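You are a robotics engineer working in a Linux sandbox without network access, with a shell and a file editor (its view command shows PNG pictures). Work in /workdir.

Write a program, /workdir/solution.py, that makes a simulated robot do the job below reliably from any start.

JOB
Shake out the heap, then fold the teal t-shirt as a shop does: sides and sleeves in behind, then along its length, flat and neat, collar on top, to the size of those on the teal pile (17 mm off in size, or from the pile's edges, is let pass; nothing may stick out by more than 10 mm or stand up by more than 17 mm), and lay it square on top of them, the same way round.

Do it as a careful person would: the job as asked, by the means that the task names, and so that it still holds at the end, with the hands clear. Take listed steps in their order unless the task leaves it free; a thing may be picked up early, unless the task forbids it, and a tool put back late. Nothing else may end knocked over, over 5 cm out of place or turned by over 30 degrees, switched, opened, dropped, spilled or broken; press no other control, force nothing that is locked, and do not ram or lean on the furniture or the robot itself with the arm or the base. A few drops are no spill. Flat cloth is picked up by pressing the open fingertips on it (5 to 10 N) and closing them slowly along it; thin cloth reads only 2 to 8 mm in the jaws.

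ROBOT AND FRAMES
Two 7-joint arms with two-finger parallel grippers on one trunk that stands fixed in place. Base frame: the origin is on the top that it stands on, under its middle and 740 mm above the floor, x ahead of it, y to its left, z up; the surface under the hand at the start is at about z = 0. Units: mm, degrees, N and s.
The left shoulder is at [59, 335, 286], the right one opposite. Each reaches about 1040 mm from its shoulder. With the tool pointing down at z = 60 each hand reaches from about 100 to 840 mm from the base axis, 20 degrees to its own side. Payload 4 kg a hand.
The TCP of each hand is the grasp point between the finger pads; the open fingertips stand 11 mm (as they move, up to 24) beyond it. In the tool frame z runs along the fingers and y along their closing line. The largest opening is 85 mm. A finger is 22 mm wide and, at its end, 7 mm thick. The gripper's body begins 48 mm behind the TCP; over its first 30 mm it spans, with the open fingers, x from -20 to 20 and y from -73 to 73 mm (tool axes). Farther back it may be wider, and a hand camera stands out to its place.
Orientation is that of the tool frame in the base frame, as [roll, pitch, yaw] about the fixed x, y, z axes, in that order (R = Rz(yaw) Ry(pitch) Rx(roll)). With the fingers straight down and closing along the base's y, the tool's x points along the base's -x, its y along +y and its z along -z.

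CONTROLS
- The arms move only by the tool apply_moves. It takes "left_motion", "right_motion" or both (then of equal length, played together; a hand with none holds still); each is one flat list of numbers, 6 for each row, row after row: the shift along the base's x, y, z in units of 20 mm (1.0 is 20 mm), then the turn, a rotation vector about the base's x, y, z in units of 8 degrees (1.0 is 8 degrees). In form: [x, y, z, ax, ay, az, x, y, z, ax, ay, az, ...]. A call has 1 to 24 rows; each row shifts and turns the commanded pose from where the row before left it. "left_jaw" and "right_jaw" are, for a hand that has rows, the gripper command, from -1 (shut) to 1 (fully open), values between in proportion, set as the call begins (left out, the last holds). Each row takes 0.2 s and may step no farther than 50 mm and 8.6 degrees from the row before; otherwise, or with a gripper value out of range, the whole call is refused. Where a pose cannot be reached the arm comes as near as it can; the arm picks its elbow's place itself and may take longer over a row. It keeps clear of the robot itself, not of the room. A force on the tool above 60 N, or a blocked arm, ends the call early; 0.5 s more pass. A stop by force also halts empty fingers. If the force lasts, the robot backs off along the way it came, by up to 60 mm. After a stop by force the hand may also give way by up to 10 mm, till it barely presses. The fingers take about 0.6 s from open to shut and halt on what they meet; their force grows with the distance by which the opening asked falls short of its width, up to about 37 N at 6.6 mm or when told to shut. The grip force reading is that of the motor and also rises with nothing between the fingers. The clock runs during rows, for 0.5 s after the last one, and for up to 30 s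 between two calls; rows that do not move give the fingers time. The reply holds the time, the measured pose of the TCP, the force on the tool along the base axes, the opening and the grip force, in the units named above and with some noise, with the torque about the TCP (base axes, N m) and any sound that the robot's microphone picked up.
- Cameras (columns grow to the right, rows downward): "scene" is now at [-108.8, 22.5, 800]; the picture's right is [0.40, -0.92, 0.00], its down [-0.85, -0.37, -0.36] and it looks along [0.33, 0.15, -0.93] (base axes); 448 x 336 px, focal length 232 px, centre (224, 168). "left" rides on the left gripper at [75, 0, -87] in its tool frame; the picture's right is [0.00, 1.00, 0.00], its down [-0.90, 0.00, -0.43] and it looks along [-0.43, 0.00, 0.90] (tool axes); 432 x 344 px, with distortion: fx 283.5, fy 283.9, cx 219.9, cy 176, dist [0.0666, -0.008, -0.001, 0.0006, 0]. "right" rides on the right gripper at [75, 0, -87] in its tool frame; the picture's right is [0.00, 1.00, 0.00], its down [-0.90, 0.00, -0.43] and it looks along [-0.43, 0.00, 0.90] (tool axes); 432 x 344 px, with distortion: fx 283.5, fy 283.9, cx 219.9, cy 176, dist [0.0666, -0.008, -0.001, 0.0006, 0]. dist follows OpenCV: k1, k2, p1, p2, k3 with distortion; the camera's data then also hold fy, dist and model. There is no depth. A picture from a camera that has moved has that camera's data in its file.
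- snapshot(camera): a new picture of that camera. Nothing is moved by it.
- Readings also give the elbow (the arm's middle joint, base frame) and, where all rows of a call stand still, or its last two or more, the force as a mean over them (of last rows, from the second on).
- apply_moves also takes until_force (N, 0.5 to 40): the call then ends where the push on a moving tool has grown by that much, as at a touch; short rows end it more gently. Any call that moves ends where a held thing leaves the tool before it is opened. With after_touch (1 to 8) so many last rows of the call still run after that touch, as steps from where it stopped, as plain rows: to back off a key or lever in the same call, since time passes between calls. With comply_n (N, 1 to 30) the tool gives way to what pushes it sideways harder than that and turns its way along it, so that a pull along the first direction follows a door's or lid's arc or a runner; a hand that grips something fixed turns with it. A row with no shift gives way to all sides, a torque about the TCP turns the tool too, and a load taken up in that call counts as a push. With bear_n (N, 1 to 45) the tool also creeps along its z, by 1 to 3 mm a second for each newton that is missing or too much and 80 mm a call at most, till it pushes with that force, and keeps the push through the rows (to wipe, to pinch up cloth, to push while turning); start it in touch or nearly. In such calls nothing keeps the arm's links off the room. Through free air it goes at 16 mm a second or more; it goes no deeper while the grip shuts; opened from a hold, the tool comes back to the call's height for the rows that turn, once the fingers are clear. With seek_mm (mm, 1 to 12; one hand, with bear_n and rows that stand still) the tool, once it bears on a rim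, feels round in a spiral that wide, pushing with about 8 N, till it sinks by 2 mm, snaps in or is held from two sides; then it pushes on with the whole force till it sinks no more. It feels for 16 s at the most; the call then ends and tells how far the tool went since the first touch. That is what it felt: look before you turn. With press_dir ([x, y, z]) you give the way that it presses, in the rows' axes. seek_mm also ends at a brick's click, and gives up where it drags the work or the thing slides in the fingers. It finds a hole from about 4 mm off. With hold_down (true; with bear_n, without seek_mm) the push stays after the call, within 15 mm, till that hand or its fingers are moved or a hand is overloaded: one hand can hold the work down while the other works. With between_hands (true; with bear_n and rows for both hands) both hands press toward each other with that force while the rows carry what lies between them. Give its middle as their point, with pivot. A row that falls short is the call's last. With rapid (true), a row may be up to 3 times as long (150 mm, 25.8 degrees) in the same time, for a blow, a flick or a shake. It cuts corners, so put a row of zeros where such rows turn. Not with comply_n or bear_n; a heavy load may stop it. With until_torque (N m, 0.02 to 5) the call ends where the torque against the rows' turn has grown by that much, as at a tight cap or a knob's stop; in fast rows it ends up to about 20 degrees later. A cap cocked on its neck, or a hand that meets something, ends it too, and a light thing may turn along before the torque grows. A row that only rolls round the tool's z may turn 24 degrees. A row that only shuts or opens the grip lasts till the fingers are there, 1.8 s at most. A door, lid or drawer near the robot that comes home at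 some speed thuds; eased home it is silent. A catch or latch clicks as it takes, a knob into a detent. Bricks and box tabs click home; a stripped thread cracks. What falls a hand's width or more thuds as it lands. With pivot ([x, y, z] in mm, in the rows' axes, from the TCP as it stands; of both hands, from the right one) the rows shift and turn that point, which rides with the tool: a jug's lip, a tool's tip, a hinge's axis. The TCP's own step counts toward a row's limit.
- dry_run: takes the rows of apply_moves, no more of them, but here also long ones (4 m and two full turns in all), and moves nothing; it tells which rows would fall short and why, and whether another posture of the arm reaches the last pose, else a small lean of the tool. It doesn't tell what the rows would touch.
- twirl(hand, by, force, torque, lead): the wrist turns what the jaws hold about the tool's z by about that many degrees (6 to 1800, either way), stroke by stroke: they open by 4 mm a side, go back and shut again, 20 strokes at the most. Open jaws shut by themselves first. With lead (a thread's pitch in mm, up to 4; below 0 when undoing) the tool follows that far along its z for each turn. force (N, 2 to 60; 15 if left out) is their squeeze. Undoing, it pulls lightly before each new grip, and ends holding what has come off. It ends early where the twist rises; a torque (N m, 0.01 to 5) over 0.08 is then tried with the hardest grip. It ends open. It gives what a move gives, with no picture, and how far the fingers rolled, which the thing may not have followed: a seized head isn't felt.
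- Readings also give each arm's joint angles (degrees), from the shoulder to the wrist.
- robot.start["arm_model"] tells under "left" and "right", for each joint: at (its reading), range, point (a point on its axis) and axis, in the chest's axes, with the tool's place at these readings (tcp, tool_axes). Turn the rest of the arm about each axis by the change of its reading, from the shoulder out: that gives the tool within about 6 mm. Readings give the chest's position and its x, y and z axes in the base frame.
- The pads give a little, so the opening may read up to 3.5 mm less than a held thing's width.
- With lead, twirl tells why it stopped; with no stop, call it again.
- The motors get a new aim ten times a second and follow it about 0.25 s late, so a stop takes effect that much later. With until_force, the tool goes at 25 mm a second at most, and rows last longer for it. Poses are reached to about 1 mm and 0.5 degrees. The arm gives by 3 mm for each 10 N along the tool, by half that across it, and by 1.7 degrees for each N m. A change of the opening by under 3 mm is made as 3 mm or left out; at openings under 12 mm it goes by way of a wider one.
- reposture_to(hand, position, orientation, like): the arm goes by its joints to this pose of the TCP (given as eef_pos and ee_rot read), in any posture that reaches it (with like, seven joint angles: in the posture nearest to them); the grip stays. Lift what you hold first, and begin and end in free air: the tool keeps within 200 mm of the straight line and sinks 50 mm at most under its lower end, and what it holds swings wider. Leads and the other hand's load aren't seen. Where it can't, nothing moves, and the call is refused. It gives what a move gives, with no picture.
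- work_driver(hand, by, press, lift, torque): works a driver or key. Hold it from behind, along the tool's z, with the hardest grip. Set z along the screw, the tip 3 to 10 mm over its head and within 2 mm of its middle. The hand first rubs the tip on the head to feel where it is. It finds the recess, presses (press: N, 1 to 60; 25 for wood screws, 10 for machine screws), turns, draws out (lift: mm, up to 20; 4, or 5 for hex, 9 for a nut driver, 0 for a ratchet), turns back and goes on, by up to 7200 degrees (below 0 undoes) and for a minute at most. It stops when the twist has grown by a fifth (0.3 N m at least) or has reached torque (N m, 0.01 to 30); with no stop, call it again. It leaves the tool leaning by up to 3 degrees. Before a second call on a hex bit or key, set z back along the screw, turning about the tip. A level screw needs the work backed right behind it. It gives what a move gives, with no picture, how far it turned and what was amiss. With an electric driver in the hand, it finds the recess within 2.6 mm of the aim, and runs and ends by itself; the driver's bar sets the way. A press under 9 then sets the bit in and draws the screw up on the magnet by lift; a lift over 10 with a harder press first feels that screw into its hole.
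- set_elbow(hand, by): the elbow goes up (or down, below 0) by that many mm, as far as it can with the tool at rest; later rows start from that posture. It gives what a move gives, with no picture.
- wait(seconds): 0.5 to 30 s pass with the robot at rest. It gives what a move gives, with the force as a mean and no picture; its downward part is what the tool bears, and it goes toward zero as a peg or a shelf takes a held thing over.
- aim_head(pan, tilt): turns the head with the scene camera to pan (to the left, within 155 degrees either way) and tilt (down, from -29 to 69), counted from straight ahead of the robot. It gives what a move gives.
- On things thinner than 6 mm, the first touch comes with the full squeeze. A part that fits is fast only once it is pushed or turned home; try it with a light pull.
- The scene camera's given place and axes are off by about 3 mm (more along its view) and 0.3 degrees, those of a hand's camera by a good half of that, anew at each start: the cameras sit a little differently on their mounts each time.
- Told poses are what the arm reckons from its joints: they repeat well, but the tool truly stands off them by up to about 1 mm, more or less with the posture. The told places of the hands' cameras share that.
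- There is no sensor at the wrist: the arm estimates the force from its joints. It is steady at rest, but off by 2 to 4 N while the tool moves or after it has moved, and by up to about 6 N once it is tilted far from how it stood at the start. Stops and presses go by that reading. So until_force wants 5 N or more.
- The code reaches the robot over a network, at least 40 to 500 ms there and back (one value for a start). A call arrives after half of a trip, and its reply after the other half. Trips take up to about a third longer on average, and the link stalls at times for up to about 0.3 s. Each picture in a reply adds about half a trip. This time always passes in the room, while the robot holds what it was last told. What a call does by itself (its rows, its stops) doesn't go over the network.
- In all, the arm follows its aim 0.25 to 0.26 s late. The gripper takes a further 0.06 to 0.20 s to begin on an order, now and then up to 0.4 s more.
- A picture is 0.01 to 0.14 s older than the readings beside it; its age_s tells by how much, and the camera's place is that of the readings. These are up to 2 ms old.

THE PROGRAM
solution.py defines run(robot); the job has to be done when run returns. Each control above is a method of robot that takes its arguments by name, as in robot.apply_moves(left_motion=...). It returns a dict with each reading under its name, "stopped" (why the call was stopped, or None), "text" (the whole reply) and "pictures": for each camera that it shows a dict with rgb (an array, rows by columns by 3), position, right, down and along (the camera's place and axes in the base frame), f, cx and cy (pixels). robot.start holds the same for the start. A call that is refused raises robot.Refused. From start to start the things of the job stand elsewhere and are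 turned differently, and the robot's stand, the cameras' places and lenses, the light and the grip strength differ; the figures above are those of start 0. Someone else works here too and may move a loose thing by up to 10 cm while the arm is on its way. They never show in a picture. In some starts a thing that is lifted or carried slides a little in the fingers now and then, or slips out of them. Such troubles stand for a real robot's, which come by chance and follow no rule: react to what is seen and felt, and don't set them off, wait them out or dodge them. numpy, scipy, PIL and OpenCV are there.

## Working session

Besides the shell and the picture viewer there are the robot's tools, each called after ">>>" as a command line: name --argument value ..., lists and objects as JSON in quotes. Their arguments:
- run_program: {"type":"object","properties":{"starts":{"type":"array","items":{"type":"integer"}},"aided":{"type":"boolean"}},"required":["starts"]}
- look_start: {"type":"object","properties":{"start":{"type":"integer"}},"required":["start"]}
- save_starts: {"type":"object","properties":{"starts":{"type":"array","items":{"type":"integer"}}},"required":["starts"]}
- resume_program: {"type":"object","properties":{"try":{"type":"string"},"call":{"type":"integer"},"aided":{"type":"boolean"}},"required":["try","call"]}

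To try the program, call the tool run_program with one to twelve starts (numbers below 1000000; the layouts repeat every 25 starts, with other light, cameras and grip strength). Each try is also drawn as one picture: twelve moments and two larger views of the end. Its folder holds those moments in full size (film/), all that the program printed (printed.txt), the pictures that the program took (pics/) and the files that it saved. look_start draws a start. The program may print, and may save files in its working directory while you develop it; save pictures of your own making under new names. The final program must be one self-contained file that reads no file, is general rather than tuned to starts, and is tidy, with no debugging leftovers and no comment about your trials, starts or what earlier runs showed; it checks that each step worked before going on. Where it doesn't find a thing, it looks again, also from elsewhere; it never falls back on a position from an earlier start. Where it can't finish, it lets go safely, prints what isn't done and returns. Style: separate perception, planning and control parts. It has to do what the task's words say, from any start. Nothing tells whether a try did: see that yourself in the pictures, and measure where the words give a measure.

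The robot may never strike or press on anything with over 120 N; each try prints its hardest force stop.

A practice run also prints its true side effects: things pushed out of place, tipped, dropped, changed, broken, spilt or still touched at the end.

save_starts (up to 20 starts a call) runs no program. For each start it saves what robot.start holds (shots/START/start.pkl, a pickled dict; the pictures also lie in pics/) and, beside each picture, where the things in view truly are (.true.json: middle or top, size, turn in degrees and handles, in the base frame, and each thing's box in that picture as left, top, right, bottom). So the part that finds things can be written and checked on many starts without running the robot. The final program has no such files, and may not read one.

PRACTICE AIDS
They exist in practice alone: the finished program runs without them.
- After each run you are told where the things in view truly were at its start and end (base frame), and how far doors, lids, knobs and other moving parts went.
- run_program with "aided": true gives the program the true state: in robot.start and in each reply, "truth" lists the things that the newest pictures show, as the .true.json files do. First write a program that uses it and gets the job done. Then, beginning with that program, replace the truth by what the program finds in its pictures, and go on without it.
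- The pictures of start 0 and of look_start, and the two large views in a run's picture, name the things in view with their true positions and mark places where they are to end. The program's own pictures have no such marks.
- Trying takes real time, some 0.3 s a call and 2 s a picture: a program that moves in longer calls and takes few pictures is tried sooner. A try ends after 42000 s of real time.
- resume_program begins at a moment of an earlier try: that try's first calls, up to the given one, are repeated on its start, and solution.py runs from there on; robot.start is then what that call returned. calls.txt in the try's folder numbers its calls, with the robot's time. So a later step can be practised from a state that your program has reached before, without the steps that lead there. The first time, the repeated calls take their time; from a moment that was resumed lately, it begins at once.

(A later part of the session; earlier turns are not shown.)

>>> run_program --starts '[0,1,2,3,4,5,6,7,10,12,13,14]' --aided true

```text
start 0: the program ran to its end; ended at 323 s after 141 calls; force stops 0; side effects: none; picture: runs/010_start0/film.png
truly, at the start (base frame, mm): teal t-shirt middle [160.0, 76.0, 32.0], its own corners (two of the hem, then the upper outer ends) [[89.0, 40.0, 1.0], [152.0, 76.0, 1.0], [245.0, 5.0, 1.0], [79.0, 124.0, 1.0]], the middle of its top edge [246.0, 88.0, 5.0], 21% lying open; folded teal t-shirt middle [261.0, 286.0, 52.0], turned -73.0 degrees; folded teal t-shirt middle [273.0, 288.0, 31.0], turned -72.0 degrees; folded teal t-shirt middle [265.0, 293.0, 10.0], turned -75.0 degrees; yellow duster middle [440.0, -420.0, 20.0], its own corners [[502.0, -412.0, 1.0], [578.0, -475.0, 17.0], [341.0,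 -525.0, 2.0], [389.0, -329.0, 1.0]], 27% lying open
truly, at the end (base frame, mm): teal t-shirt middle [229.0, 278.0, 80.0], its own corners (two of the hem, then the upper outer ends) [[284.0, 382.0, 67.0], [324.0, 269.0, 79.0], [236.0, 238.0, 79.0], [205.0, 306.0, 73.0]], the middle of its top edge [310.0, 314.0, 64.0], 25% lying open; folded teal t-shirt middle [253.0, 285.0, 52.0], turned -73.0 degrees; folded teal t-shirt middle [264.0, 286.0, 31.0], turned -72.0 degrees; folded teal t-shirt middle [257.0, 292.0, 10.0], turned -74.0 degrees; yellow duster middle [440.0, -420.0, 20.0], its own corners [[502.0, -412.0, 1.0], [578.0, -475.0, 17.0], [341.0, -525.0, 2.0], [390.0, -330.0, 1.0]], 27% lying open
done

start 1: the program ran to its end; ended at 59 s after 35 calls; force stops 0; side effects: kids tee is still touched; picture: runs/010_start1/film.png
truly, at the start (base frame, mm): teal t-shirt middle [221.0, 181.0, 32.0], its own corners (two of the hem, then the upper outer ends) [[142.0, 186.0, 1.0], [215.0, 185.0, 1.0], [258.0, 77.0, 1.0], [176.0, 264.0, 1.0]], the middle of its top edge [302.0, 148.0, 5.0], 21% lying open; folded teal t-shirt middle [231.0, 576.0, 52.0], turned -97.0 degrees; folded teal t-shirt middle [240.0, 569.0, 31.0], turned -95.0 degrees; folded teal t-shirt middle [235.0, 573.0, 10.0], turned -98.0 degrees; yellow duster middle [440.0, -220.0, 20.0], its own corners [[502.0, -212.0, 1.0], [578.0, -275.0, 17.0], [341.0, -324.0, 2.0], [389.0, -129.0, 1.0]], 27% lying open
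truly, at the end (base frame, mm): teal t-shirt middle [398.0, -60.0, 172.0], its own corners (two of the hem, then the upper outer ends) [[389.0, -27.0, 11.0], [387.0, -104.0, 119.0], [385.0, -26.0, 423.0], [457.0, -135.0, 1.0]], the middle of its top edge [328.0, -55.0, 183.0], 13% lying open
failed ped in row 12 (left hand): the held thing left the tool; the commanded pose is now the measured one

start 2: the program ran to its end; ended at 306 s after 133 calls; force stops 0; side effects: none; picture: runs/010_start2/film.png
truly, at the start (base frame, mm): teal t-shirt middle [233.0, 33.0, 32.0], its own corners (two of the hem, then the upper outer ends) [[155.0, 20.0, 1.0], [226.0, 36.0, 1.0], [293.0, -59.0, 1.0], [170.0, 104.0, 1.0]], the middle of its top edge [319.0, 20.0, 5.0], 21% lying open; folded teal t-shirt middle [278.0, 344.0, 52.0], turned -95.0 degrees; folded teal t-shirt middle [289.0, 338.0, 31.0], turned -94.0 degrees; folded teal t-shirt middle [283.0, 342.0, 10.0], turned -97.0 degrees
truly, at the end (base frame, mm): teal t-shirt middle [247.0, 354.0, 79.0], its own corners (two of the hem, then the upper outer ends) [[336.0, 401.0, 73.0], [342.0, 303.0, 76.0], [259.0, 301.0, 75.0], [245.0, 382.0, 71.0]], the middle of its top edge [333.0, 362.0, 64.0], 23% lying open; folded teal t-shirt middle [267.0, 347.0, 52.0], turned -95.0 degrees; folded teal t-shirt middle [277.0, 341.0, 31.0], turned -94.0 degrees; folded teal t-shirt middle [271.0, 345.0, 10.0], turned -97.0 degrees; yellow duster middle [440.0, -420.0, 20.0], its own corners [[502.0, -412.0, 1.0], [578.0, -475.0, 17.0], [341.0, -525.0, 2.0], [389.0, -329.0, 1.0]], 27% lying open
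done

start 3: the program ran to its end; ended at 64 s after 35 calls; force stops 0; side effects: kids tee is still touched; picture: runs/010_start3/film.png
truly, at the start (base frame, mm): teal t-shirt middle [235.0, 314.0, 32.0], its own corners (two of the hem, then the upper outer ends) [[156.0, 309.0, 1.0], [228.0, 318.0, 1.0], [285.0, 216.0, 1.0], [179.0, 391.0, 1.0]], the middle of its top edge [319.0, 292.0, 5.0], 20% lying open; folded teal t-shirt middle [267.0, 587.0, 52.0], turned -86.0 degrees; folded teal t-shirt middle [280.0, 590.0, 31.0], turned -84.0 degrees; folded teal t-shirt middle [273.0, 593.0, 10.0], turned -87.0 degrees; yellow duster middle [440.0, -170.0, 20.0], its own corners [[502.0, -162.0, 1.0], [578.0, -225.0, 17.0], [341.0, -275.0, 2.0], [389.0, -79.0, 1.0]], 27% lying open
truly, at the end (base frame, mm): teal t-shirt middle [310.0, 184.0, 78.0], its own corners (two of the hem, then the upper outer ends) [[178.0, 296.0, 2.0], [324.0, 193.0, 2.0], [344.0, 109.0, 276.0], [351.0, 333.0, 1.0]], the middle of its top edge [368.0, 94.0, 53.0], 28% lying open; folded teal t-shirt middle [267.0, 587.0, 52.0], turned -86.0 degrees; folded teal t-shirt middle [280.0, 590.0, 31.0], turned -84.0 degrees; yellow duster middle [440.0, -170.0, 20.0], its own corners [[502.0, -162.0, 1.0], [578.0, -225.0, 17.0], [341.0, -275.0, 2.0], [389.0, -79.0, 1.0]], 27% lying open; folded teal t-shirt middle [273.0, 593.0, 10.0], turned -87.0 degrees
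failed pped in row 8 (left hand): the held thing left the tool; the commanded pose is now the measured one

start 4: the program ran to its end; ended at 197 s after 92 calls; force stops 0; side effects: kids tee is still touched; picture: runs/010_start4/film.png
truly, at the start (base frame, mm): teal t-shirt middle [151.0, 168.0, 32.0], its own corners (two of the hem, then the upper outer ends) [[74.0, 147.0, 1.0], [144.0, 170.0, 1.0], [219.0, 81.0, 1.0], [82.0, 232.0, 1.0]], the middle of its top edge [238.0, 162.0, 5.0], 21% lying open; folded teal t-shirt middle [293.0, 353.0, 52.0], turned -99.0 degrees; folded teal t-shirt middle [303.0, 344.0, 31.0], turned -98.0 degrees; folded teal t-shirt middle [297.0, 349.0, 10.0], turned -101.0 degrees
truly, at the end (base frame, mm): teal t-shirt middle [332.0, 135.0, 11.0], its own corners (two of the hem, then the upper outer ends) [[564.0, 220.0, 2.0], [365.0, 74.0, 16.0], [169.0, 95.0, 8.0], [261.0, 160.0, 28.0]], the middle of its top edge [179.0, 86.0, 36.0], 46% lying open; folded teal t-shirt middle [305.0, 348.0, 31.0], turned -99.0 degrees; folded teal t-shirt middle [296.0, 361.0, 52.0], turned -101.0 degrees; folded teal t-shirt middle [299.0, 355.0, 10.0], turned -102.0 degrees; yellow duster middle [440.0, -320.0, 20.0], its own corners [[502.0, -312.0, 1.0], [578.0, -375.0, 17.0], [341.0, -425.0, 2.0], [389.0, -229.0, 1.0]], 27% lying open
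failed  910, in pinch
    raise Setback("a pinch came up empty")
<run_path>.Setback: a pinch came up empty

start 5: the program ran to its end; ended at 301 s after 121 calls; force stops 0; side effects: kids tee is still touched; picture: runs/010_start5/film.png
truly, at the start (base frame, mm): teal t-shirt middle [219.0, 62.0, 32.0], its own corners (two of the hem, then the upper outer ends) [[140.0, 71.0, 1.0], [213.0, 66.0, 1.0], [250.0, -44.0, 1.0], [178.0, 147.0, 1.0]], the middle of its top edge [297.0, 24.0, 5.0], 21% lying open; folded teal t-shirt middle [255.0, 320.0, 52.0], turned -85.0 degrees; folded teal t-shirt middle [268.0, 323.0, 31.0], turned -84.0 degrees; yellow duster middle [440.0, -420.0, 20.0], its own corners [[502.0, -412.0, 1.0], [578.0, -475.0, 17.0], [341.0, -525.0, 2.0], [389.0, -329.0, 1.0]], 27% lying open; folded teal t-shirt middle [261.0, 326.0, 10.0], turned -87.0 degrees
truly, at the end (base frame, mm): teal t-shirt middle [243.0, 319.0, 80.0], its own corners (two of the hem, then the upper outer ends) [[302.0, 348.0, 82.0], [302.0, 302.0, 70.0], [259.0, 279.0, 80.0], [279.0, 354.0, 74.0]], the middle of its top edge [347.0, 321.0, 64.0], 23% lying open; folded teal t-shirt middle [255.0, 320.0, 52.0], turned -85.0 degrees; folded teal t-shirt middle [268.0, 323.0, 31.0], turned -84.0 degrees; folded teal t-shirt middle [261.0, 326.0, 10.0], turned -87.0 degrees
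failed ^
  File "solution.py", line 774, in go
    raise Setback(trouble)
<run_path>.Setback: out of reach

start 6: the program ran to its end; ended at 194 s after 89 calls; force stops 0; side effects: none; picture: runs/010_start6/film.png
truly, at the start (base frame, mm): teal t-shirt middle [243.0, 221.0, 32.0], its own corners (two of the hem, then the upper outer ends) [[169.0, 193.0, 1.0], [236.0, 222.0, 1.0], [319.0, 141.0, 1.0], [168.0, 278.0, 1.0]], the middle of its top edge [330.0, 223.0, 5.0], 21% lying open; yellow duster middle [440.0, -220.0, 20.0], its own corners [[502.0, -212.0, 1.0], [578.0, -275.0, 17.0], [341.0, -325.0, 2.0], [389.0, -129.0, 1.0]], 27% lying open; folded teal t-shirt middle [135.0, 564.0, 52.0], turned -75.0 degrees; folded teal t-shirt middle [147.0, 567.0, 31.0], turned -73.0 degrees; folded teal t-shirt middle [140.0, 572.0, 10.0], turned -76.0 degrees
truly, at the end (base frame, mm): teal t-shirt middle [332.0, 276.0, 14.0], its own corners (two of the hem, then the upper outer ends) [[577.0, 385.0, 2.0], [427.0, 291.0, 1.0], [215.0, 192.0, 5.0], [262.0, 346.0, 7.0]], the middle of its top edge [235.0, 249.0, 2.0], 40% lying open; yellow duster middle [440.0, -220.0, 20.0], its own corners [[502.0, -212.0, 1.0], [578.0, -275.0, 17.0], [341.0, -325.0, 2.0], [395.0, -134.0, 1.0]], 27% lying open; folded teal t-shirt middle [147.0, 567.0, 31.0], turned -73.0 degrees; folded teal t-shirt middle [135.0, 564.0, 52.0], turned -75.0 degrees; folded teal t-shirt middle [140.0, 572.0, 10.0], turned -76.0 degrees
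failed  910, in pinch
    raise Setback("a pinch came up empty")
<run_path>.Setback: a pinch came up empty

start 7: the program ran to its end; ended at 143 s after 63 calls; force stops 0; side effects: kids tee is still touched; picture: runs/010_start7/film.png
truly, at the start (base frame, mm): teal t-shirt middle [219.0, -14.0, 32.0], its own corners (two of the hem, then the upper outer ends) [[148.0, -50.0, 1.0], [211.0, -14.0, 1.0], [304.0, -85.0, 1.0], [138.0, 34.0, 1.0]], the middle of its top edge [305.0, -2.0, 5.0], 20% lying open; yellow duster middle [440.0, -520.0, 20.0], its own corners [[502.0, -512.0, 1.0], [578.0, -575.0, 17.0], [341.0, -624.0, 2.0], [389.0, -429.0, 1.0]], 27% lying open; folded teal t-shirt middle [237.0, 169.0, 52.0], turned -101.0 degrees; folded teal t-shirt middle [246.0, 158.0, 31.0], turned -100.0 degrees; folded teal t-shirt middle [241.0, 166.0, 10.0], turned -103.0 degrees
truly, at the end (base frame, mm): teal t-shirt middle [184.0, -185.0, 298.0], its own corners (two of the hem, then the upper outer ends) [[190.0, -9.0, 476.0], [205.0, -347.0, 484.0], [222.0, -347.0, 182.0], [186.0, -13.0, 156.0]], the middle of its top edge [187.0, -196.0, 108.0], 12% lying open
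failed ^
  File "solution.py", line 774, in go
    raise Setback(trouble)
<run_path>.Setback: out of reach

start 10: the program ran to its end; ended at 303 s after 134 calls; force stops 0; side effects: none; picture: runs/010_start10/film.png
truly, at the start (base frame, mm): teal t-shirt middle [221.0, 47.0, 32.0], its own corners (two of the hem, then the upper outer ends) [[144.0, 27.0, 1.0], [214.0, 49.0, 1.0], [288.0, -41.0, 1.0], [153.0, 112.0, 1.0]], the middle of its top edge [308.0, 40.0, 5.0], 21% lying open; folded teal t-shirt middle [294.0, 278.0, 52.0], turned -114.0 degrees; folded teal t-shirt middle [301.0, 274.0, 31.0], turned -113.0 degrees; yellow duster middle [440.0, -420.0, 20.0], its own corners [[502.0, -412.0, 1.0], [578.0, -475.0, 17.0], [341.0, -525.0, 2.0], [389.0, -329.0, 1.0]], 27% lying open; folded teal t-shirt middle [297.0, 283.0, 10.0], turned -116.0 degrees
truly, at the end (base frame, mm): teal t-shirt middle [268.0, 288.0, 81.0], its own corners (two of the hem, then the upper outer ends) [[375.0, 306.0, 72.0], [338.0, 208.0, 72.0], [270.0, 238.0, 87.0], [279.0, 309.0, 75.0]], the middle of its top edge [363.0, 262.0, 64.0], 23% lying open; folded teal t-shirt middle [295.0, 285.0, 52.0], turned -113.0 degrees; folded teal t-shirt middle [302.0, 279.0, 31.0], turned -112.0 degrees; folded teal t-shirt middle [298.0, 288.0, 10.0], turned -115.0 degrees; yellow duster middle [440.0, -420.0, 20.0], its own corners [[502.0, -412.0, 1.0], [578.0, -475.0, 17.0], [341.0, -525.0, 2.0], [389.0, -329.0, 1.0]], 27% lying open
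done

start 12: the program ran to its end; ended at 131 s after 59 calls; force stops 0; side effects: kids tee is still touched; picture: runs/010_start12/film.png
truly, at the start (base frame, mm): teal t-shirt middle [154.0, 80.0, 32.0], its own corners (two of the hem, then the upper outer ends) [[74.0, 81.0, 1.0], [147.0, 84.0, 1.0], [196.0, -22.0, 1.0], [105.0, 161.0, 1.0]], the middle of its top edge [236.0, 51.0, 5.0], 21% lying open; folded teal t-shirt middle [291.0, 313.0, 52.0], turned -103.0 degrees; folded teal t-shirt middle [300.0, 302.0, 31.0], turned -102.0 degrees; folded teal t-shirt middle [295.0, 311.0, 10.0], turned -104.0 degrees; yellow duster middle [440.0, -420.0, 20.0], its own corners [[502.0, -412.0, 1.0], [578.0, -475.0, 17.0], [341.0, -525.0, 2.0], [389.0, -329.0, 1.0]], 27% lying open
truly, at the end (base frame, mm): teal t-shirt middle [331.0, -268.0, 273.0], its own corners (two of the hem, then the upper outer ends) [[385.0, -201.0, 252.0], [341.0, -204.0, 495.0], [237.0, -274.0, 211.0], [276.0, -384.0, 110.0]], the middle of its top edge [381.0, -373.0, 150.0], 23% lying open
failed pped in row 2 (left hand): the held thing left the tool; the commanded pose is now the measured one

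start 13: the program ran to its end; ended at 282 s after 132 calls; force stops 0; side effects: none; picture: runs/010_start13/film.png
truly, at the start (base frame, mm): teal t-shirt middle [246.0, 279.0, 32.0], its own corners (two of the hem, then the upper outer ends) [[170.0, 302.0, 1.0], [241.0, 284.0, 1.0], [258.0, 169.0, 1.0], [222.0, 370.0, 1.0]], the middle of its top edge [317.0, 227.0, 5.0], 21% lying open; yellow duster middle [440.0, -220.0, 20.0], its own corners [[502.0, -212.0, 1.0], [578.0, -275.0, 17.0], [341.0, -325.0, 2.0], [389.0, -129.0, 1.0]], 27% lying open; folded teal t-shirt middle [125.0, 548.0, 52.0], turned -71.0 degrees
truly, at the end (base frame, mm): teal t-shirt middle [71.0, 527.0, 77.0], its own corners (two of the hem, then the upper outer ends) [[138.0, 616.0, 74.0], [177.0, 523.0, 71.0], [73.0, 498.0, 81.0], [38.0, 576.0, 75.0]], the middle of its top edge [178.0, 544.0, 69.0], 24% lying open; folded teal t-shirt middle [116.0, 544.0, 52.0], turned -72.0 degrees; folded teal t-shirt middle [127.0, 546.0, 31.0], turned -71.0 degrees; folded teal t-shirt middle [120.0, 551.0, 10.0], turned -74.0 degrees; leaflet middle [537.0, -620.0, 133.0], turned -90.0 degrees; wooden caddy middle [228.0, -675.0, 35.0], turned -90.0 degrees; sanding block middle [107.0, -475.0, 18.0], turned -90.0 degrees
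done

start 14: the program ran to its end; ended at 110 s after 56 calls; force stops 0; side effects: kids tee is still touched; picture: runs/010_start14/film.png
truly, at the start (base frame, mm): teal t-shirt middle [254.0, 244.0, 32.0], its own corners (two of the hem, then the upper outer ends) [[179.0, 272.0, 1.0], [249.0, 250.0, 1.0], [259.0, 134.0, 1.0], [235.0, 337.0, 1.0]], the middle of its top edge [321.0, 189.0, 5.0], 21% lying open; folded teal t-shirt middle [229.0, 592.0, 52.0], turned -59.0 degrees; folded teal t-shirt middle [238.0, 591.0, 31.0], turned -58.0 degrees; yellow duster middle [440.0, -170.0, 20.0], its own corners [[502.0, -162.0, 1.0], [578.0, -225.0, 17.0], [341.0, -274.0, 2.0], [389.0, -79.0, 1.0]], 27% lying open; folded teal t-shirt middle [231.0, 592.0, 10.0], turned -61.0 degrees
truly, at the end (base frame, mm): teal t-shirt middle [176.0, 134.0, 282.0], its own corners (two of the hem, then the upper outer ends) [[183.0, 293.0, 479.0], [170.0, -24.0, 465.0], [192.0, -29.0, 138.0], [213.0, 303.0, 157.0]], the middle of its top edge [207.0, 132.0, 97.0], 13% lying open
failed ^
  File "solution.py", line 774, in go
    raise Setback(trouble)
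<run_path>.Setback: out of reach
```

```bash
cd /workdir; ls; ls runs; wc -l dev/src/*.py dev/*.py; cat dev/build.sh
```

```text
dev
pics
runs
shots
solution.py
start0
002_start1
003_start2
004_start2
005_start10
005_start11
005_start2
005_start5
006_start7
007_start0
007_start1
007_start10
007_start12
007_start13
007_start14
007_start3
007_start4
007_start6
007_start7
008_start0
008_start1
008_start10
008_start12
008_start13
008_start14
008_start2
008_start3
008_start4
008_start5
008_start6
008_start7
009_start0
009_start1
009_start2
009_start3
009_start4
009_start5
010_start0
010_start1
010_start10
010_start12
010_start13
010_start14
010_start2
010_start3
010_start4
010_start5
010_start6
010_start7
   77 dev/src/a_head.py
  385 dev/src/b_see.py
  214 dev/src/c_plan.py
  155 dev/src/d_control.py
  190 dev/src/e_job.py
   14 dev/e1.py
   13 dev/e2.py
   32 dev/e3.py
   27 dev/e4.py
   10 dev/e5.py
   41 dev/e6.py
   58 dev/e7.py
   34 dev/e8.py
   20 dev/geo.py
   35 dev/hook.py
   80 dev/lib.py
   15 dev/show.py
   33 dev/tl.py
   22 dev/tops.py
 1455 total
#!/bin/bash
cd /workdir; if [ -n "$1" ]; then cat dev/src/*.py dev/hook.py "$@" > solution.py; else cat dev/src/*.py > solution.py; fi; python3 -c "import solution" && date
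```

```bash
cd /workdir; cat dev/src/a_head.py dev/src/b_see.py
```

```text
"""Shake out a heaped t-shirt, fold it as a shop does and lay it on the pile.

Lengths are in mm and angles in degrees, in the robot's base frame.
"""
import itertools
from dataclasses import dataclass

import cv2
import numpy as np
from scipy import ndimage
from scipy.spatial.transform import Rotation

HANDS = ("left", "right")
SIDE = {"left": 1, "right": -1}
OTHER = {"left": "right", "right": "left"}
SHOULDER = {"left": np.array([60.0, 330.0, 286.0]), "right": np.array([60.0, -330.0, 286.0])}
WRIST_TO_TCP = 310.0
CAMERA_ON_TOOL = np.array([75.0, 0.0, -87.0])
CAMERA_TILT = 25.5
CLEAR_VIEW = 9.5
WIDE_OPEN = 85.0
PINCH_OPENING = 32.0


class Setback(Exception):
    """A step did not give what it should."""


def unit(v):
    v = np.asarray(v, float)
    return v / max(np.linalg.norm(v), 1e-9)


def heading(angle):
    return np.array([np.cos(np.radians(angle)), np.sin(np.radians(angle))])


def bearing(v):
    return float(np.degrees(np.arctan2(v[1], v[0])))


def left_of(v):
    return np.array([-v[1], v[0]])


def wrap(angle):
    return (angle + 180.0) % 360.0 - 180.0


def distance(a, b):
    return float(np.linalg.norm(np.asarray(a, float) - b))


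# A pose is [x, y, z, yaw, lean_x, lean_y]. The yaw is counted on through full
# turns, and the lean is the way in which the fingers point off the vertical.
FINGERS_DOWN = Rotation.from_euler("xyz", [180, 0, 180], degrees=True)


def pose(xy, z, yaw, lean=(0.0, 0.0)):
    return np.array([xy[0], xy[1], z, yaw, lean[0], lean[1]], float)


def leaning(lean):
    lean = np.asarray(lean, float)
    return Rotation.from_rotvec(np.stack([lean[..., 1], -lean[..., 0], 0 * lean[..., 0]], axis=-1), degrees=True)


def rotation_of(p):
    return leaning(p[..., 4:]) * Rotation.from_rotvec(p[..., 3:4] * [0.0, 0.0, 1.0], degrees=True) * FINGERS_DOWN


def shifted(p, xy=(0.0, 0.0), z=0.0):
    return p + np.array([xy[0], xy[1], z, 0.0, 0.0, 0.0])


def wrist_of(p):
    return p[..., :3] - WRIST_TO_TCP * leaning(p[..., 4:]).apply([0.0, 0.0, -1.0])


# --------------------------------------------------------------------------
# Perception
# --------------------------------------------------------------------------

CELL = 2.0
MAP_ORIGIN = np.array([-60.0, -720.0])
MAP_SHAPE = (390, 770)
MAP_XY = MAP_ORIGIN + CELL * np.stack(np.indices(MAP_SHAPE), axis=-1)
TEAL_ON_TABLE = 0.22
TEAL_ON_GREEN = 0.34


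def disc(radius):
    size = 2 * int(round(radius / CELL)) + 1
    return cv2.getStructuringElement(cv2.MORPH_ELLIPSE, (size, size))


def grown(mask, by):
    operation = cv2.dilate if by > 0 else cv2.erode
    return operation(mask.astype(np.uint8), disc(abs(by))) > 0


def cells(xy):
    index = np.round((np.asarray(xy) - MAP_ORIGIN) / CELL).astype(int)
    return tuple(np.clip(index[..., k], 0, MAP_SHAPE[k] - 1) for k in (0, 1))


def area_of(mask):
    return float(mask.sum()) * CELL ** 2


def polygon_mask(corners):
    mask = np.zeros(MAP_SHAPE, np.uint8)
    cv2.fillPoly(mask, [np.round((np.asarray(corners) - MAP_ORIGIN) / CELL).astype(np.int32)[:, ::-1]], 1)
    return mask > 0


def largest_part(mask):
    labels, count = ndimage.label(mask)
    if count == 0:
        return mask
    return labels == 1 + np.argmax(np.bincount(labels.ravel())[1:])


def tip_length(opening):
    """How far the fingertips stand beyond the TCP."""
    link = 57.0
    return 24.0 - 0.93 * (link - np.sqrt(link ** 2 - (opening / 2.0 - 5.0) ** 2))


class View:
    """One picture, white-balanced on the table, with the robot masked out."""

    def __init__(self, picture, camera, state):
        self.place = np.array(picture["position"], float)
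        self.axes = np.array([picture["right"], picture["down"], picture["along"]], float)
        self.lens = np.array([[picture["f"], 0, picture["cx"] - 0.5],
                              [0, picture.get("fy", picture["f"]), picture["cy"] - 0.5], [0, 0, 1]])
        self.distortion = np.array(picture.get("dist", np.zeros(5)), float)
        self.camera = camera
        raw = np.asarray(picture["rgb"], np.float32)
        self.hidden = self.robot_mask(raw.shape[:2], state)
        self.rgb = raw / self.white(raw)
        red, green, blue = np.moveaxis(cv2.GaussianBlur(self.rgb, (0, 0), 0.7), -1, 0)
        green = green + 0.02
        self.teal = (blue - red) / green
        self.red, self.blue, self.bright = red / green, blue / green, green
        self.cloth = self.with_print(self.teal_pixels())

    def teal_pixels(self):
        """Next to the green mat the colour has to be clearer than next to the grey table."""
        smooth = cv2.blur(self.teal, (5, 5))
        green = (smooth > 0.08) & (smooth < 0.27) & (cv2.blur(self.blue, (5, 5)) < 0.935) & (self.bright > 0.2)
        green = ndimage.binary_dilation(ndimage.binary_opening(green, np.ones((7, 7))), iterations=6)
        teal = (self.teal > np.where(green, TEAL_ON_GREEN, TEAL_ON_TABLE)) & ~self.hidden
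        return teal & ndimage.binary_dilation(ndimage.binary_opening(smooth > TEAL_ON_GREEN), iterations=4)

    def with_print(self, teal):
        """Adds to the teal the patches of print that lie in it or on its edge."""
        printed = (self.bright > 0.2) & ((self.red > 1.3) | (self.blue < 0.6) | (self.red > 1.15) & (self.blue > 0.95))
        patches, count = ndimage.label(ndimage.binary_dilation(printed & ~self.hidden, iterations=3))
        cloth = teal.copy()
        for label, box in enumerate(ndimage.find_objects(patches), 1):
            box = tuple(slice(max(side.start - 3, 0), side.stop + 3) for side in box)
            patch = patches[box] == label
            rim = ndimage.binary_dilation(patch, iterations=2) & ~patch & ~self.hidden[box]
            if rim.any() and teal[box][rim].mean() > 0.45:
                cloth[box] |= ndimage.binary_erosion(patch, iterations=2)
        cloth = cv2.morphologyEx(cloth.astype(np.uint8), cv2.MORPH_CLOSE, np.ones((3, 3), np.uint8))
        return ndimage.binary_fill_holes(cloth)

    def white(self, raw):
        pixels = cv2.blur(raw, (5, 5))[~self.hidden][::5] + 1.0
        red, blue = pixels[:, 0] / pixels[:, 1], pixels[:, 2] / pixels[:, 1]
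        grey = pixels[(abs(red - 1.04) < 0.1) & (abs(blue - 0.95) < 0.11) & (pixels[:, 1] > 60)]
        if len(grey) < 200:
            return np.array([1.04, 1.0, 0.95], np.float32) * 1.5 * np.median(pixels[:, 1])
        blue = grey[:, 2] / grey[:, 1]
        grey = grey[blue > np.percentile(blue, 75) - 0.05]
        return np.median(grey[grey[:, 1] >= np.median(grey[:, 1])], axis=0)

    def project(self, points):
        x, y, depth = np.moveaxis((np.asarray(points, float) - self.place) @ self.axes.T, -1, 0)
        ahead = depth > 5.0
        x, y = x / np.maximum(depth, 5.0), y / np.maximum(depth, 5.0)
        k1, k2, p1, p2, k3 = self.distortion
        r2 = np.minimum(x * x + y * y, 3.0)
        scale = 1 + r2 * (k1 + r2 * (k2 + r2 * k3))
        u = x * scale + 2 * p1 * x * y + p2 * (r2 + 2 * x * x)
        v = y * scale + 2 * p2 * x * y + p1 * (r2 + 2 * y * y)
        pixels = np.stack([u, v], axis=-1) * self.lens.diagonal()[:2] + self.lens[:2, 2]
        return np.where(ahead[..., None], np.clip(pixels, -3000, 3000), -3000.0)

    def rays(self, pixels):
        flat = cv2.undistortPoints(np.array(pixels, float).reshape(-1, 1, 2), self.lens, self.distortion)[:, 0]
        return np.c_[flat, np.ones(len(flat))] @ self.axes

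    def at_height(self, pixels, z):
        rays = self.rays(pixels)
        return self.place[:2] + rays[:, :2] * (z - self.place[2]) / rays[:, 2:]

    def robot_mask(self, shape, state):
        mask = np.zeros(shape, np.uint8)
        links = [([0, 0, 0], [0, 0, 10], 52), ([0, 0, 0], [-10, 0, 330], 46), ([-10, 0, 330], [-100, 0, 650], 28)]
        for hand in HANDS:
            tcp = np.array(state[hand + "_eef_pos"], float)
            turn = Rotation.from_euler("xyz", state[hand + "_ee_rot"], degrees=True)
            wrist, elbow = tcp + turn.apply([0, 0, -WRIST_TO_TCP]), state[hand + "_elbow"]
            links += [(SHOULDER[hand] * [1, 1, 0], SHOULDER[hand], 50), (SHOULDER[hand], elbow, 62)]
            if hand != self.camera:
                links += [(elbow, wrist, 58), (wrist, tcp + turn.apply([0, 0, -50]), 90)]
                continue
            opening = state[hand + "_grip_width"]
            inner, tip = opening / 2.0 - 2.0, tip_length(opening) + 2.0
            outline = [(13, inner, tip), (13, inner + 12, tip), (20, inner + 26, tip - 38),
                       (13, inner, tip - 42), (21, inner + 36, -48), (21, inner - 8, -48)]
            for side in (-1, 1):
                corners = [(sign * x, side * y, z) for x, y, z in outline for sign in (-1, 1)]
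                pixels = self.project(tcp + turn.apply(corners)).astype(np.int32)
                cv2.fillConvexPoly(mask, cv2.convexHull(pixels), 1)
        for start, end, radius in links:
            balls = np.linspace(start, end, 16)
            depths = (balls - self.place) @ self.axes[2]
            for pixel, depth in zip(self.project(balls), depths):
                if depth > radius:
                    cv2.circle(mask, (int(pixel[0]), int(pixel[1])), int(self.lens[0, 0] * radius / depth), 1, -1)
        return mask > 0

    def on_plane(self, z, *layers):
        """Maps layers of the picture onto a level plane; the first result tells what is seen."""
        pixels = self.project(np.dstack([MAP_XY, np.full(MAP_SHAPE, z)])).astype(np.float32)
        maps = [cv2.remap(layer.astype(np.float32), pixels, None, cv2.INTER_LINEAR)
                for layer in (~self.hidden,) + layers]
        return [maps[0] > 0.99] + maps[1:]

    def print_drops(self):
        """The middles of the print's yellow, pink and orange drops: one triple for each print."""
        on_cloth = self.cloth & (self.bright > 0.3)
        colours = [(self.red > 0.95) & (self.red < 1.35) & (self.blue < 0.55),
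                   (self.red > 1.15) & (self.blue > 0.95), (self.red > 1.45) & (self.blue < 0.8)]
        cut_off = ndimage.binary_dilation(self.hidden, iterations=3, border_value=1)
        found = []
        for colour in colours:
            count, labels, stats, middles = cv2.connectedComponentsWithStats((colour & on_cloth).astype(np.uint8))
            found.append([middles[i] for i in range(1, count)
                          if stats[i, cv2.CC_STAT_AREA] >= 25 and not cut_off[labels == i].any()])
        return [np.array(three) for three in itertools.product(*found)
                if distance((three[0] + three[2]) / 2, three[1]) < 0.15 * distance(three[0], three[2]) < 20]


def teal_footprint(views, z=2.0):
    """What is teal on the table in every view that sees it, and what is seen at all."""
    seen_any, teal_all = np.zeros(MAP_SHAPE, bool), np.ones(MAP_SHAPE, bool)
    for view in views:
        seen, teal = view.on_plane(z, view.cloth)
        seen_any |= seen
        teal_all &= (teal > 0.45) | ~seen
    return seen_any & teal_all, seen_any


def teal_from_above(views, z):
    """What is teal at this height, each place taken from the view that is most nearly over it."""
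    best, teal = np.full(MAP_SHAPE, np.inf), np.zeros(MAP_SHAPE, bool)
    for view in views:
        seen, level = view.on_plane(z, view.cloth)
        off = np.linalg.norm(MAP_XY - view.place[:2], axis=-1) / (view.place[2] - z)
        better = seen & (off < best)
        best[better], teal[better] = off[better], level[better] > 0.45
    return teal, np.isfinite(best)


def clutter(views):
    """Where things of a warm colour lie, which the table, the mat and the shirts have not."""
    votes, looks = np.zeros(MAP_SHAPE), np.zeros(MAP_SHAPE)
    for view in views:
        warm = (view.blue < 0.62) & (view.red > 0.95) & ~view.cloth
        seen, share = view.on_plane(15.0, warm)
        votes += seen * share
        looks += seen
    return grown(grown((votes > 0.5 * looks) & (looks > 0), -6), 6)


def wall_distance(views):
    """Where the table ends ahead of the robot."""
    found = []
    for view in views:
        seen, blue = view.on_plane(0.0, view.blue)
        wall = seen & (blue < 0.88) & (blue > 0.62) & (abs(MAP_XY[..., 1]) < 400)
        step = ndimage.correlate1d(np.where(wall, 1.0, -1.0 * (seen & (blue > 0.88))), [-1] * 12 + [1] * 12, axis=0)
        step[MAP_XY[..., 0] < 520] = 0
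        found += list(MAP_XY[step.argmax(axis=0), 0, 0][step.max(axis=0) >= 20])
    return float(np.median(found)) if len(found) > 30 else None


def outline_of(mask):
    """The outline of a part of the map, anticlockwise, with a point every CELL mm."""
    smooth = cv2.GaussianBlur(mask.astype(np.float32), (0, 0), 0.8) > 0.5
    contours, _ = cv2.findContours(smooth.astype(np.uint8), cv2.RETR_EXTERNAL, cv2.CHAIN_APPROX_NONE)
    points = MAP_ORIGIN + CELL * max(contours, key=len)[:, 0, ::-1]
    if cv2.contourArea(points.astype(np.float32), True) < 0:
        points = points[::-1]
    points = ndimage.gaussian_filter1d(np.vstack([points]), 1.0, axis=0, mode="wrap")
    closed = np.vstack([points, points[:1]])
    along = np.r_[0, np.cumsum(np.linalg.norm(np.diff(closed, axis=0), axis=1))]
    even = np.arange(0, along[-1], CELL)
    return np.c_[np.interp(even, along, closed[:, 0]), np.interp(even, along, closed[:, 1])]


@dataclass
class Corner:
    index: int
    xy: np.ndarray
    inward: np.ndarray
    angle: float


def corners_of(outline, arm=24.0, bluntest=130.0):
    n = int(arm / CELL)
    back, ahead = np.roll(outline, n, axis=0) - outline, np.roll(outline, -n, axis=0) - outline
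    angle = np.degrees(np.arctan2(back[:, 1], back[:, 0]) - np.arctan2(ahead[:, 1], ahead[:, 0])) % 360.0
    sharpest = angle == ndimage.minimum_filter1d(angle, 2 * n + 1, mode="wrap")
    return [Corner(i, outline[i], unit(unit(back[i]) + unit(ahead[i])), angle[i])
            for i in np.flatnonzero(sharpest & (angle < bluntest))]


@dataclass
class Oblong:
    """A folded shirt: `up` points to its collar."""
    middle: np.ndarray
    up: np.ndarray
    width: float
    length: float
    top: float

    def point(self, along, across):
        return self.middle + along * self.up + across * left_of(self.up)

    def mask(self, margin=0.0):
        a, b = self.length / 2 + margin, self.width / 2 + margin
        return polygon_mask([self.point(a, b), self.point(-a, b), self.point(-a, -b), self.point(a, -b)])


def crossing(views, pixels):
    """The point nearest to the rays through these pixels."""
    matrix, vector = np.zeros((3, 3)), np.zeros(3)
    for view, pixel in zip(views, pixels):
        ray = unit(view.rays([pixel])[0])
        across = np.eye(3) - np.outer(ray, ray)
        matrix += across
        vector += across @ view.place
    return np.linalg.solve(matrix, vector)


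def raised_print(views):
    """The drops of the print that lies highest, from pairs of views; None if there is none."""
    sights = [(view, drops) for view in views for drops in view.print_drops()]
    found = []
    for (a, in_a), (b, in_b) in itertools.combinations(sights, 2):
        if distance(a.place[:2], b.place[:2]) > 80:
            points = np.array([crossing((a, b), pair) for pair in zip(in_a, in_b)])
            if max(abs(a.project(points) - in_a).max(), abs(b.project(points) - in_b).max()) < 5:
                found.append(points)
    if not found:
        return None
    highest = max(points[:, 2].mean() for points in found)
    return np.mean([points for points in found if points[:, 2].mean() > highest - 20], axis=0)


def reach_in(mask, start, direction):
    """How far the mask goes on from the start in this direction."""
    steps = np.arange(0.0, 520.0)
    return steps[np.argmin(np.r_[mask[cells(start + steps[:-1, None] * direction)], False])]


def fit_oblong(mask, inside, up, top):
    """Fits the oblong with straight sides and a straight foot that holds the point `inside`."""
    for _ in range(3):
        left = left_of(up)
        foot = np.median([reach_in(mask, inside + s * left, -up) for s in np.arange(-60.0, 61.0, 6.0)])
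        head = np.percentile([reach_in(mask, inside + s * left, up) for s in np.arange(-70.0, 71.0, 4.0)], 90)
        stations = np.arange(20.0 - foot, max(head - 40.0, 100.0 - foot), 5.0)
        sides = [np.array([reach_in(mask, inside + s * up, sign * left) for s in stations]) for sign in (1, -1)]
        slopes = [sign * np.median((side[12:] - side[:-12]) / 60.0) for sign, side in zip((1, -1), sides)]
        on_left, on_right = np.median(sides[0]), np.median(sides[1])
        inside = inside + up * (head - foot) / 2 + left * (on_left - on_right) / 2
        up = unit(up + np.mean(slopes) * left)
    return Oblong(inside, up, on_left + on_right, head + foot, top)


def pile_in(view, drops):
    """The top shirt of the pile, from a view straight down on it and its print's drops.

    The print lies on the shirt's middle line, so teal that has no mirror image
    across that line belongs to something else.
    """
    top, middle = float(drops[:, 2].mean()), drops[1, :2]
    across = unit(drops[0, :2] - drops[2, :2])
    mask, _ = teal_from_above([view], top - 4.0)
    mirrored = MAP_XY - 2 * ((MAP_XY - middle) @ across)[..., None] * across
    return fit_oblong(mask & grown(mask[cells(mirrored)], 8), middle, -left_of(across), top)


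@dataclass
class Room:
    wall: float
    clutter: np.ndarray
    pile: Oblong


def loose_teal(teal, room):
    """The shirt: the largest teal part that is not the pile."""
    return largest_part(grown(grown(teal & ~room.pile.mask(20.0), -5), 5) & teal)


def beside_pile(view, pile):
    """Takes the pile, with all that it hides, out of what the view sees."""
    box = [np.r_[pile.point(a * (pile.length / 2 + 12), b * (pile.width / 2 + 14)), z]
           for a in (-1, 1) for b in (-1, 1) for z in (0.0, pile.top)]
    covered = np.zeros(view.hidden.shape, np.uint8)
    cv2.fillConvexPoly(covered, cv2.convexHull(view.project(box).astype(np.int32)), 1)
    view.hidden = view.hidden | (covered > 0)
    return view


@dataclass
class Spread:
    """A shirt that lies flat: s counts from the hem to the collar, t to the left of its middle line."""
    hem: np.ndarray
    up: np.ndarray
    length: float
    half: float
    outline: np.ndarray

    def point(self, s, t):
        return self.hem + s * self.up + t * left_of(self.up)

    def local(self, xy):
        return (xy - self.hem) @ np.c_[self.up, left_of(self.up)]

    def edge(self, side, first, last):
        """The points (s, t) of the outline's left (1) or right (-1) side, every 5 mm."""
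        points = self.local(self.outline)
        stations = np.arange(first, last, 5.0)
        near = abs(points[:, 0] - stations[:, None]) < 2.5
        return np.c_[stations, side * np.where(near, side * points[:, 1], -np.inf).max(axis=1)]


def spread_in(shirt, up):
    """Fits the middle line to the straight sides next to the hem; `up` is the rough way to the collar."""
    outline = outline_of(shirt)
    flat = Spread(outline.mean(axis=0), np.asarray(up, float), 0.0, 0.0, outline)
    for _ in range(3):
        s, t = flat.local(outline).T
        hem = np.median(s[(abs(t) < 60) & (s < s.min() + 60)])
        left, right = flat.edge(1, hem + 40, hem + 220), flat.edge(-1, hem + 40, hem + 220)
        if not np.isfinite([left, right]).all():
            raise Setback("the shirt does not lie spread")
        middle = (left[:, 1] + right[:, 1]) / 2
        slope = np.median(middle[18:] - middle[:-18]) / 90.0
        origin = flat.point(hem, np.median(middle - slope * (left[:, 0] - hem)))
        flat = Spread(origin, unit(flat.up + slope * left_of(flat.up)), s.max() - hem,
                      float(np.median(left[:, 1] - right[:, 1])) / 2, outline)
    return flat
```

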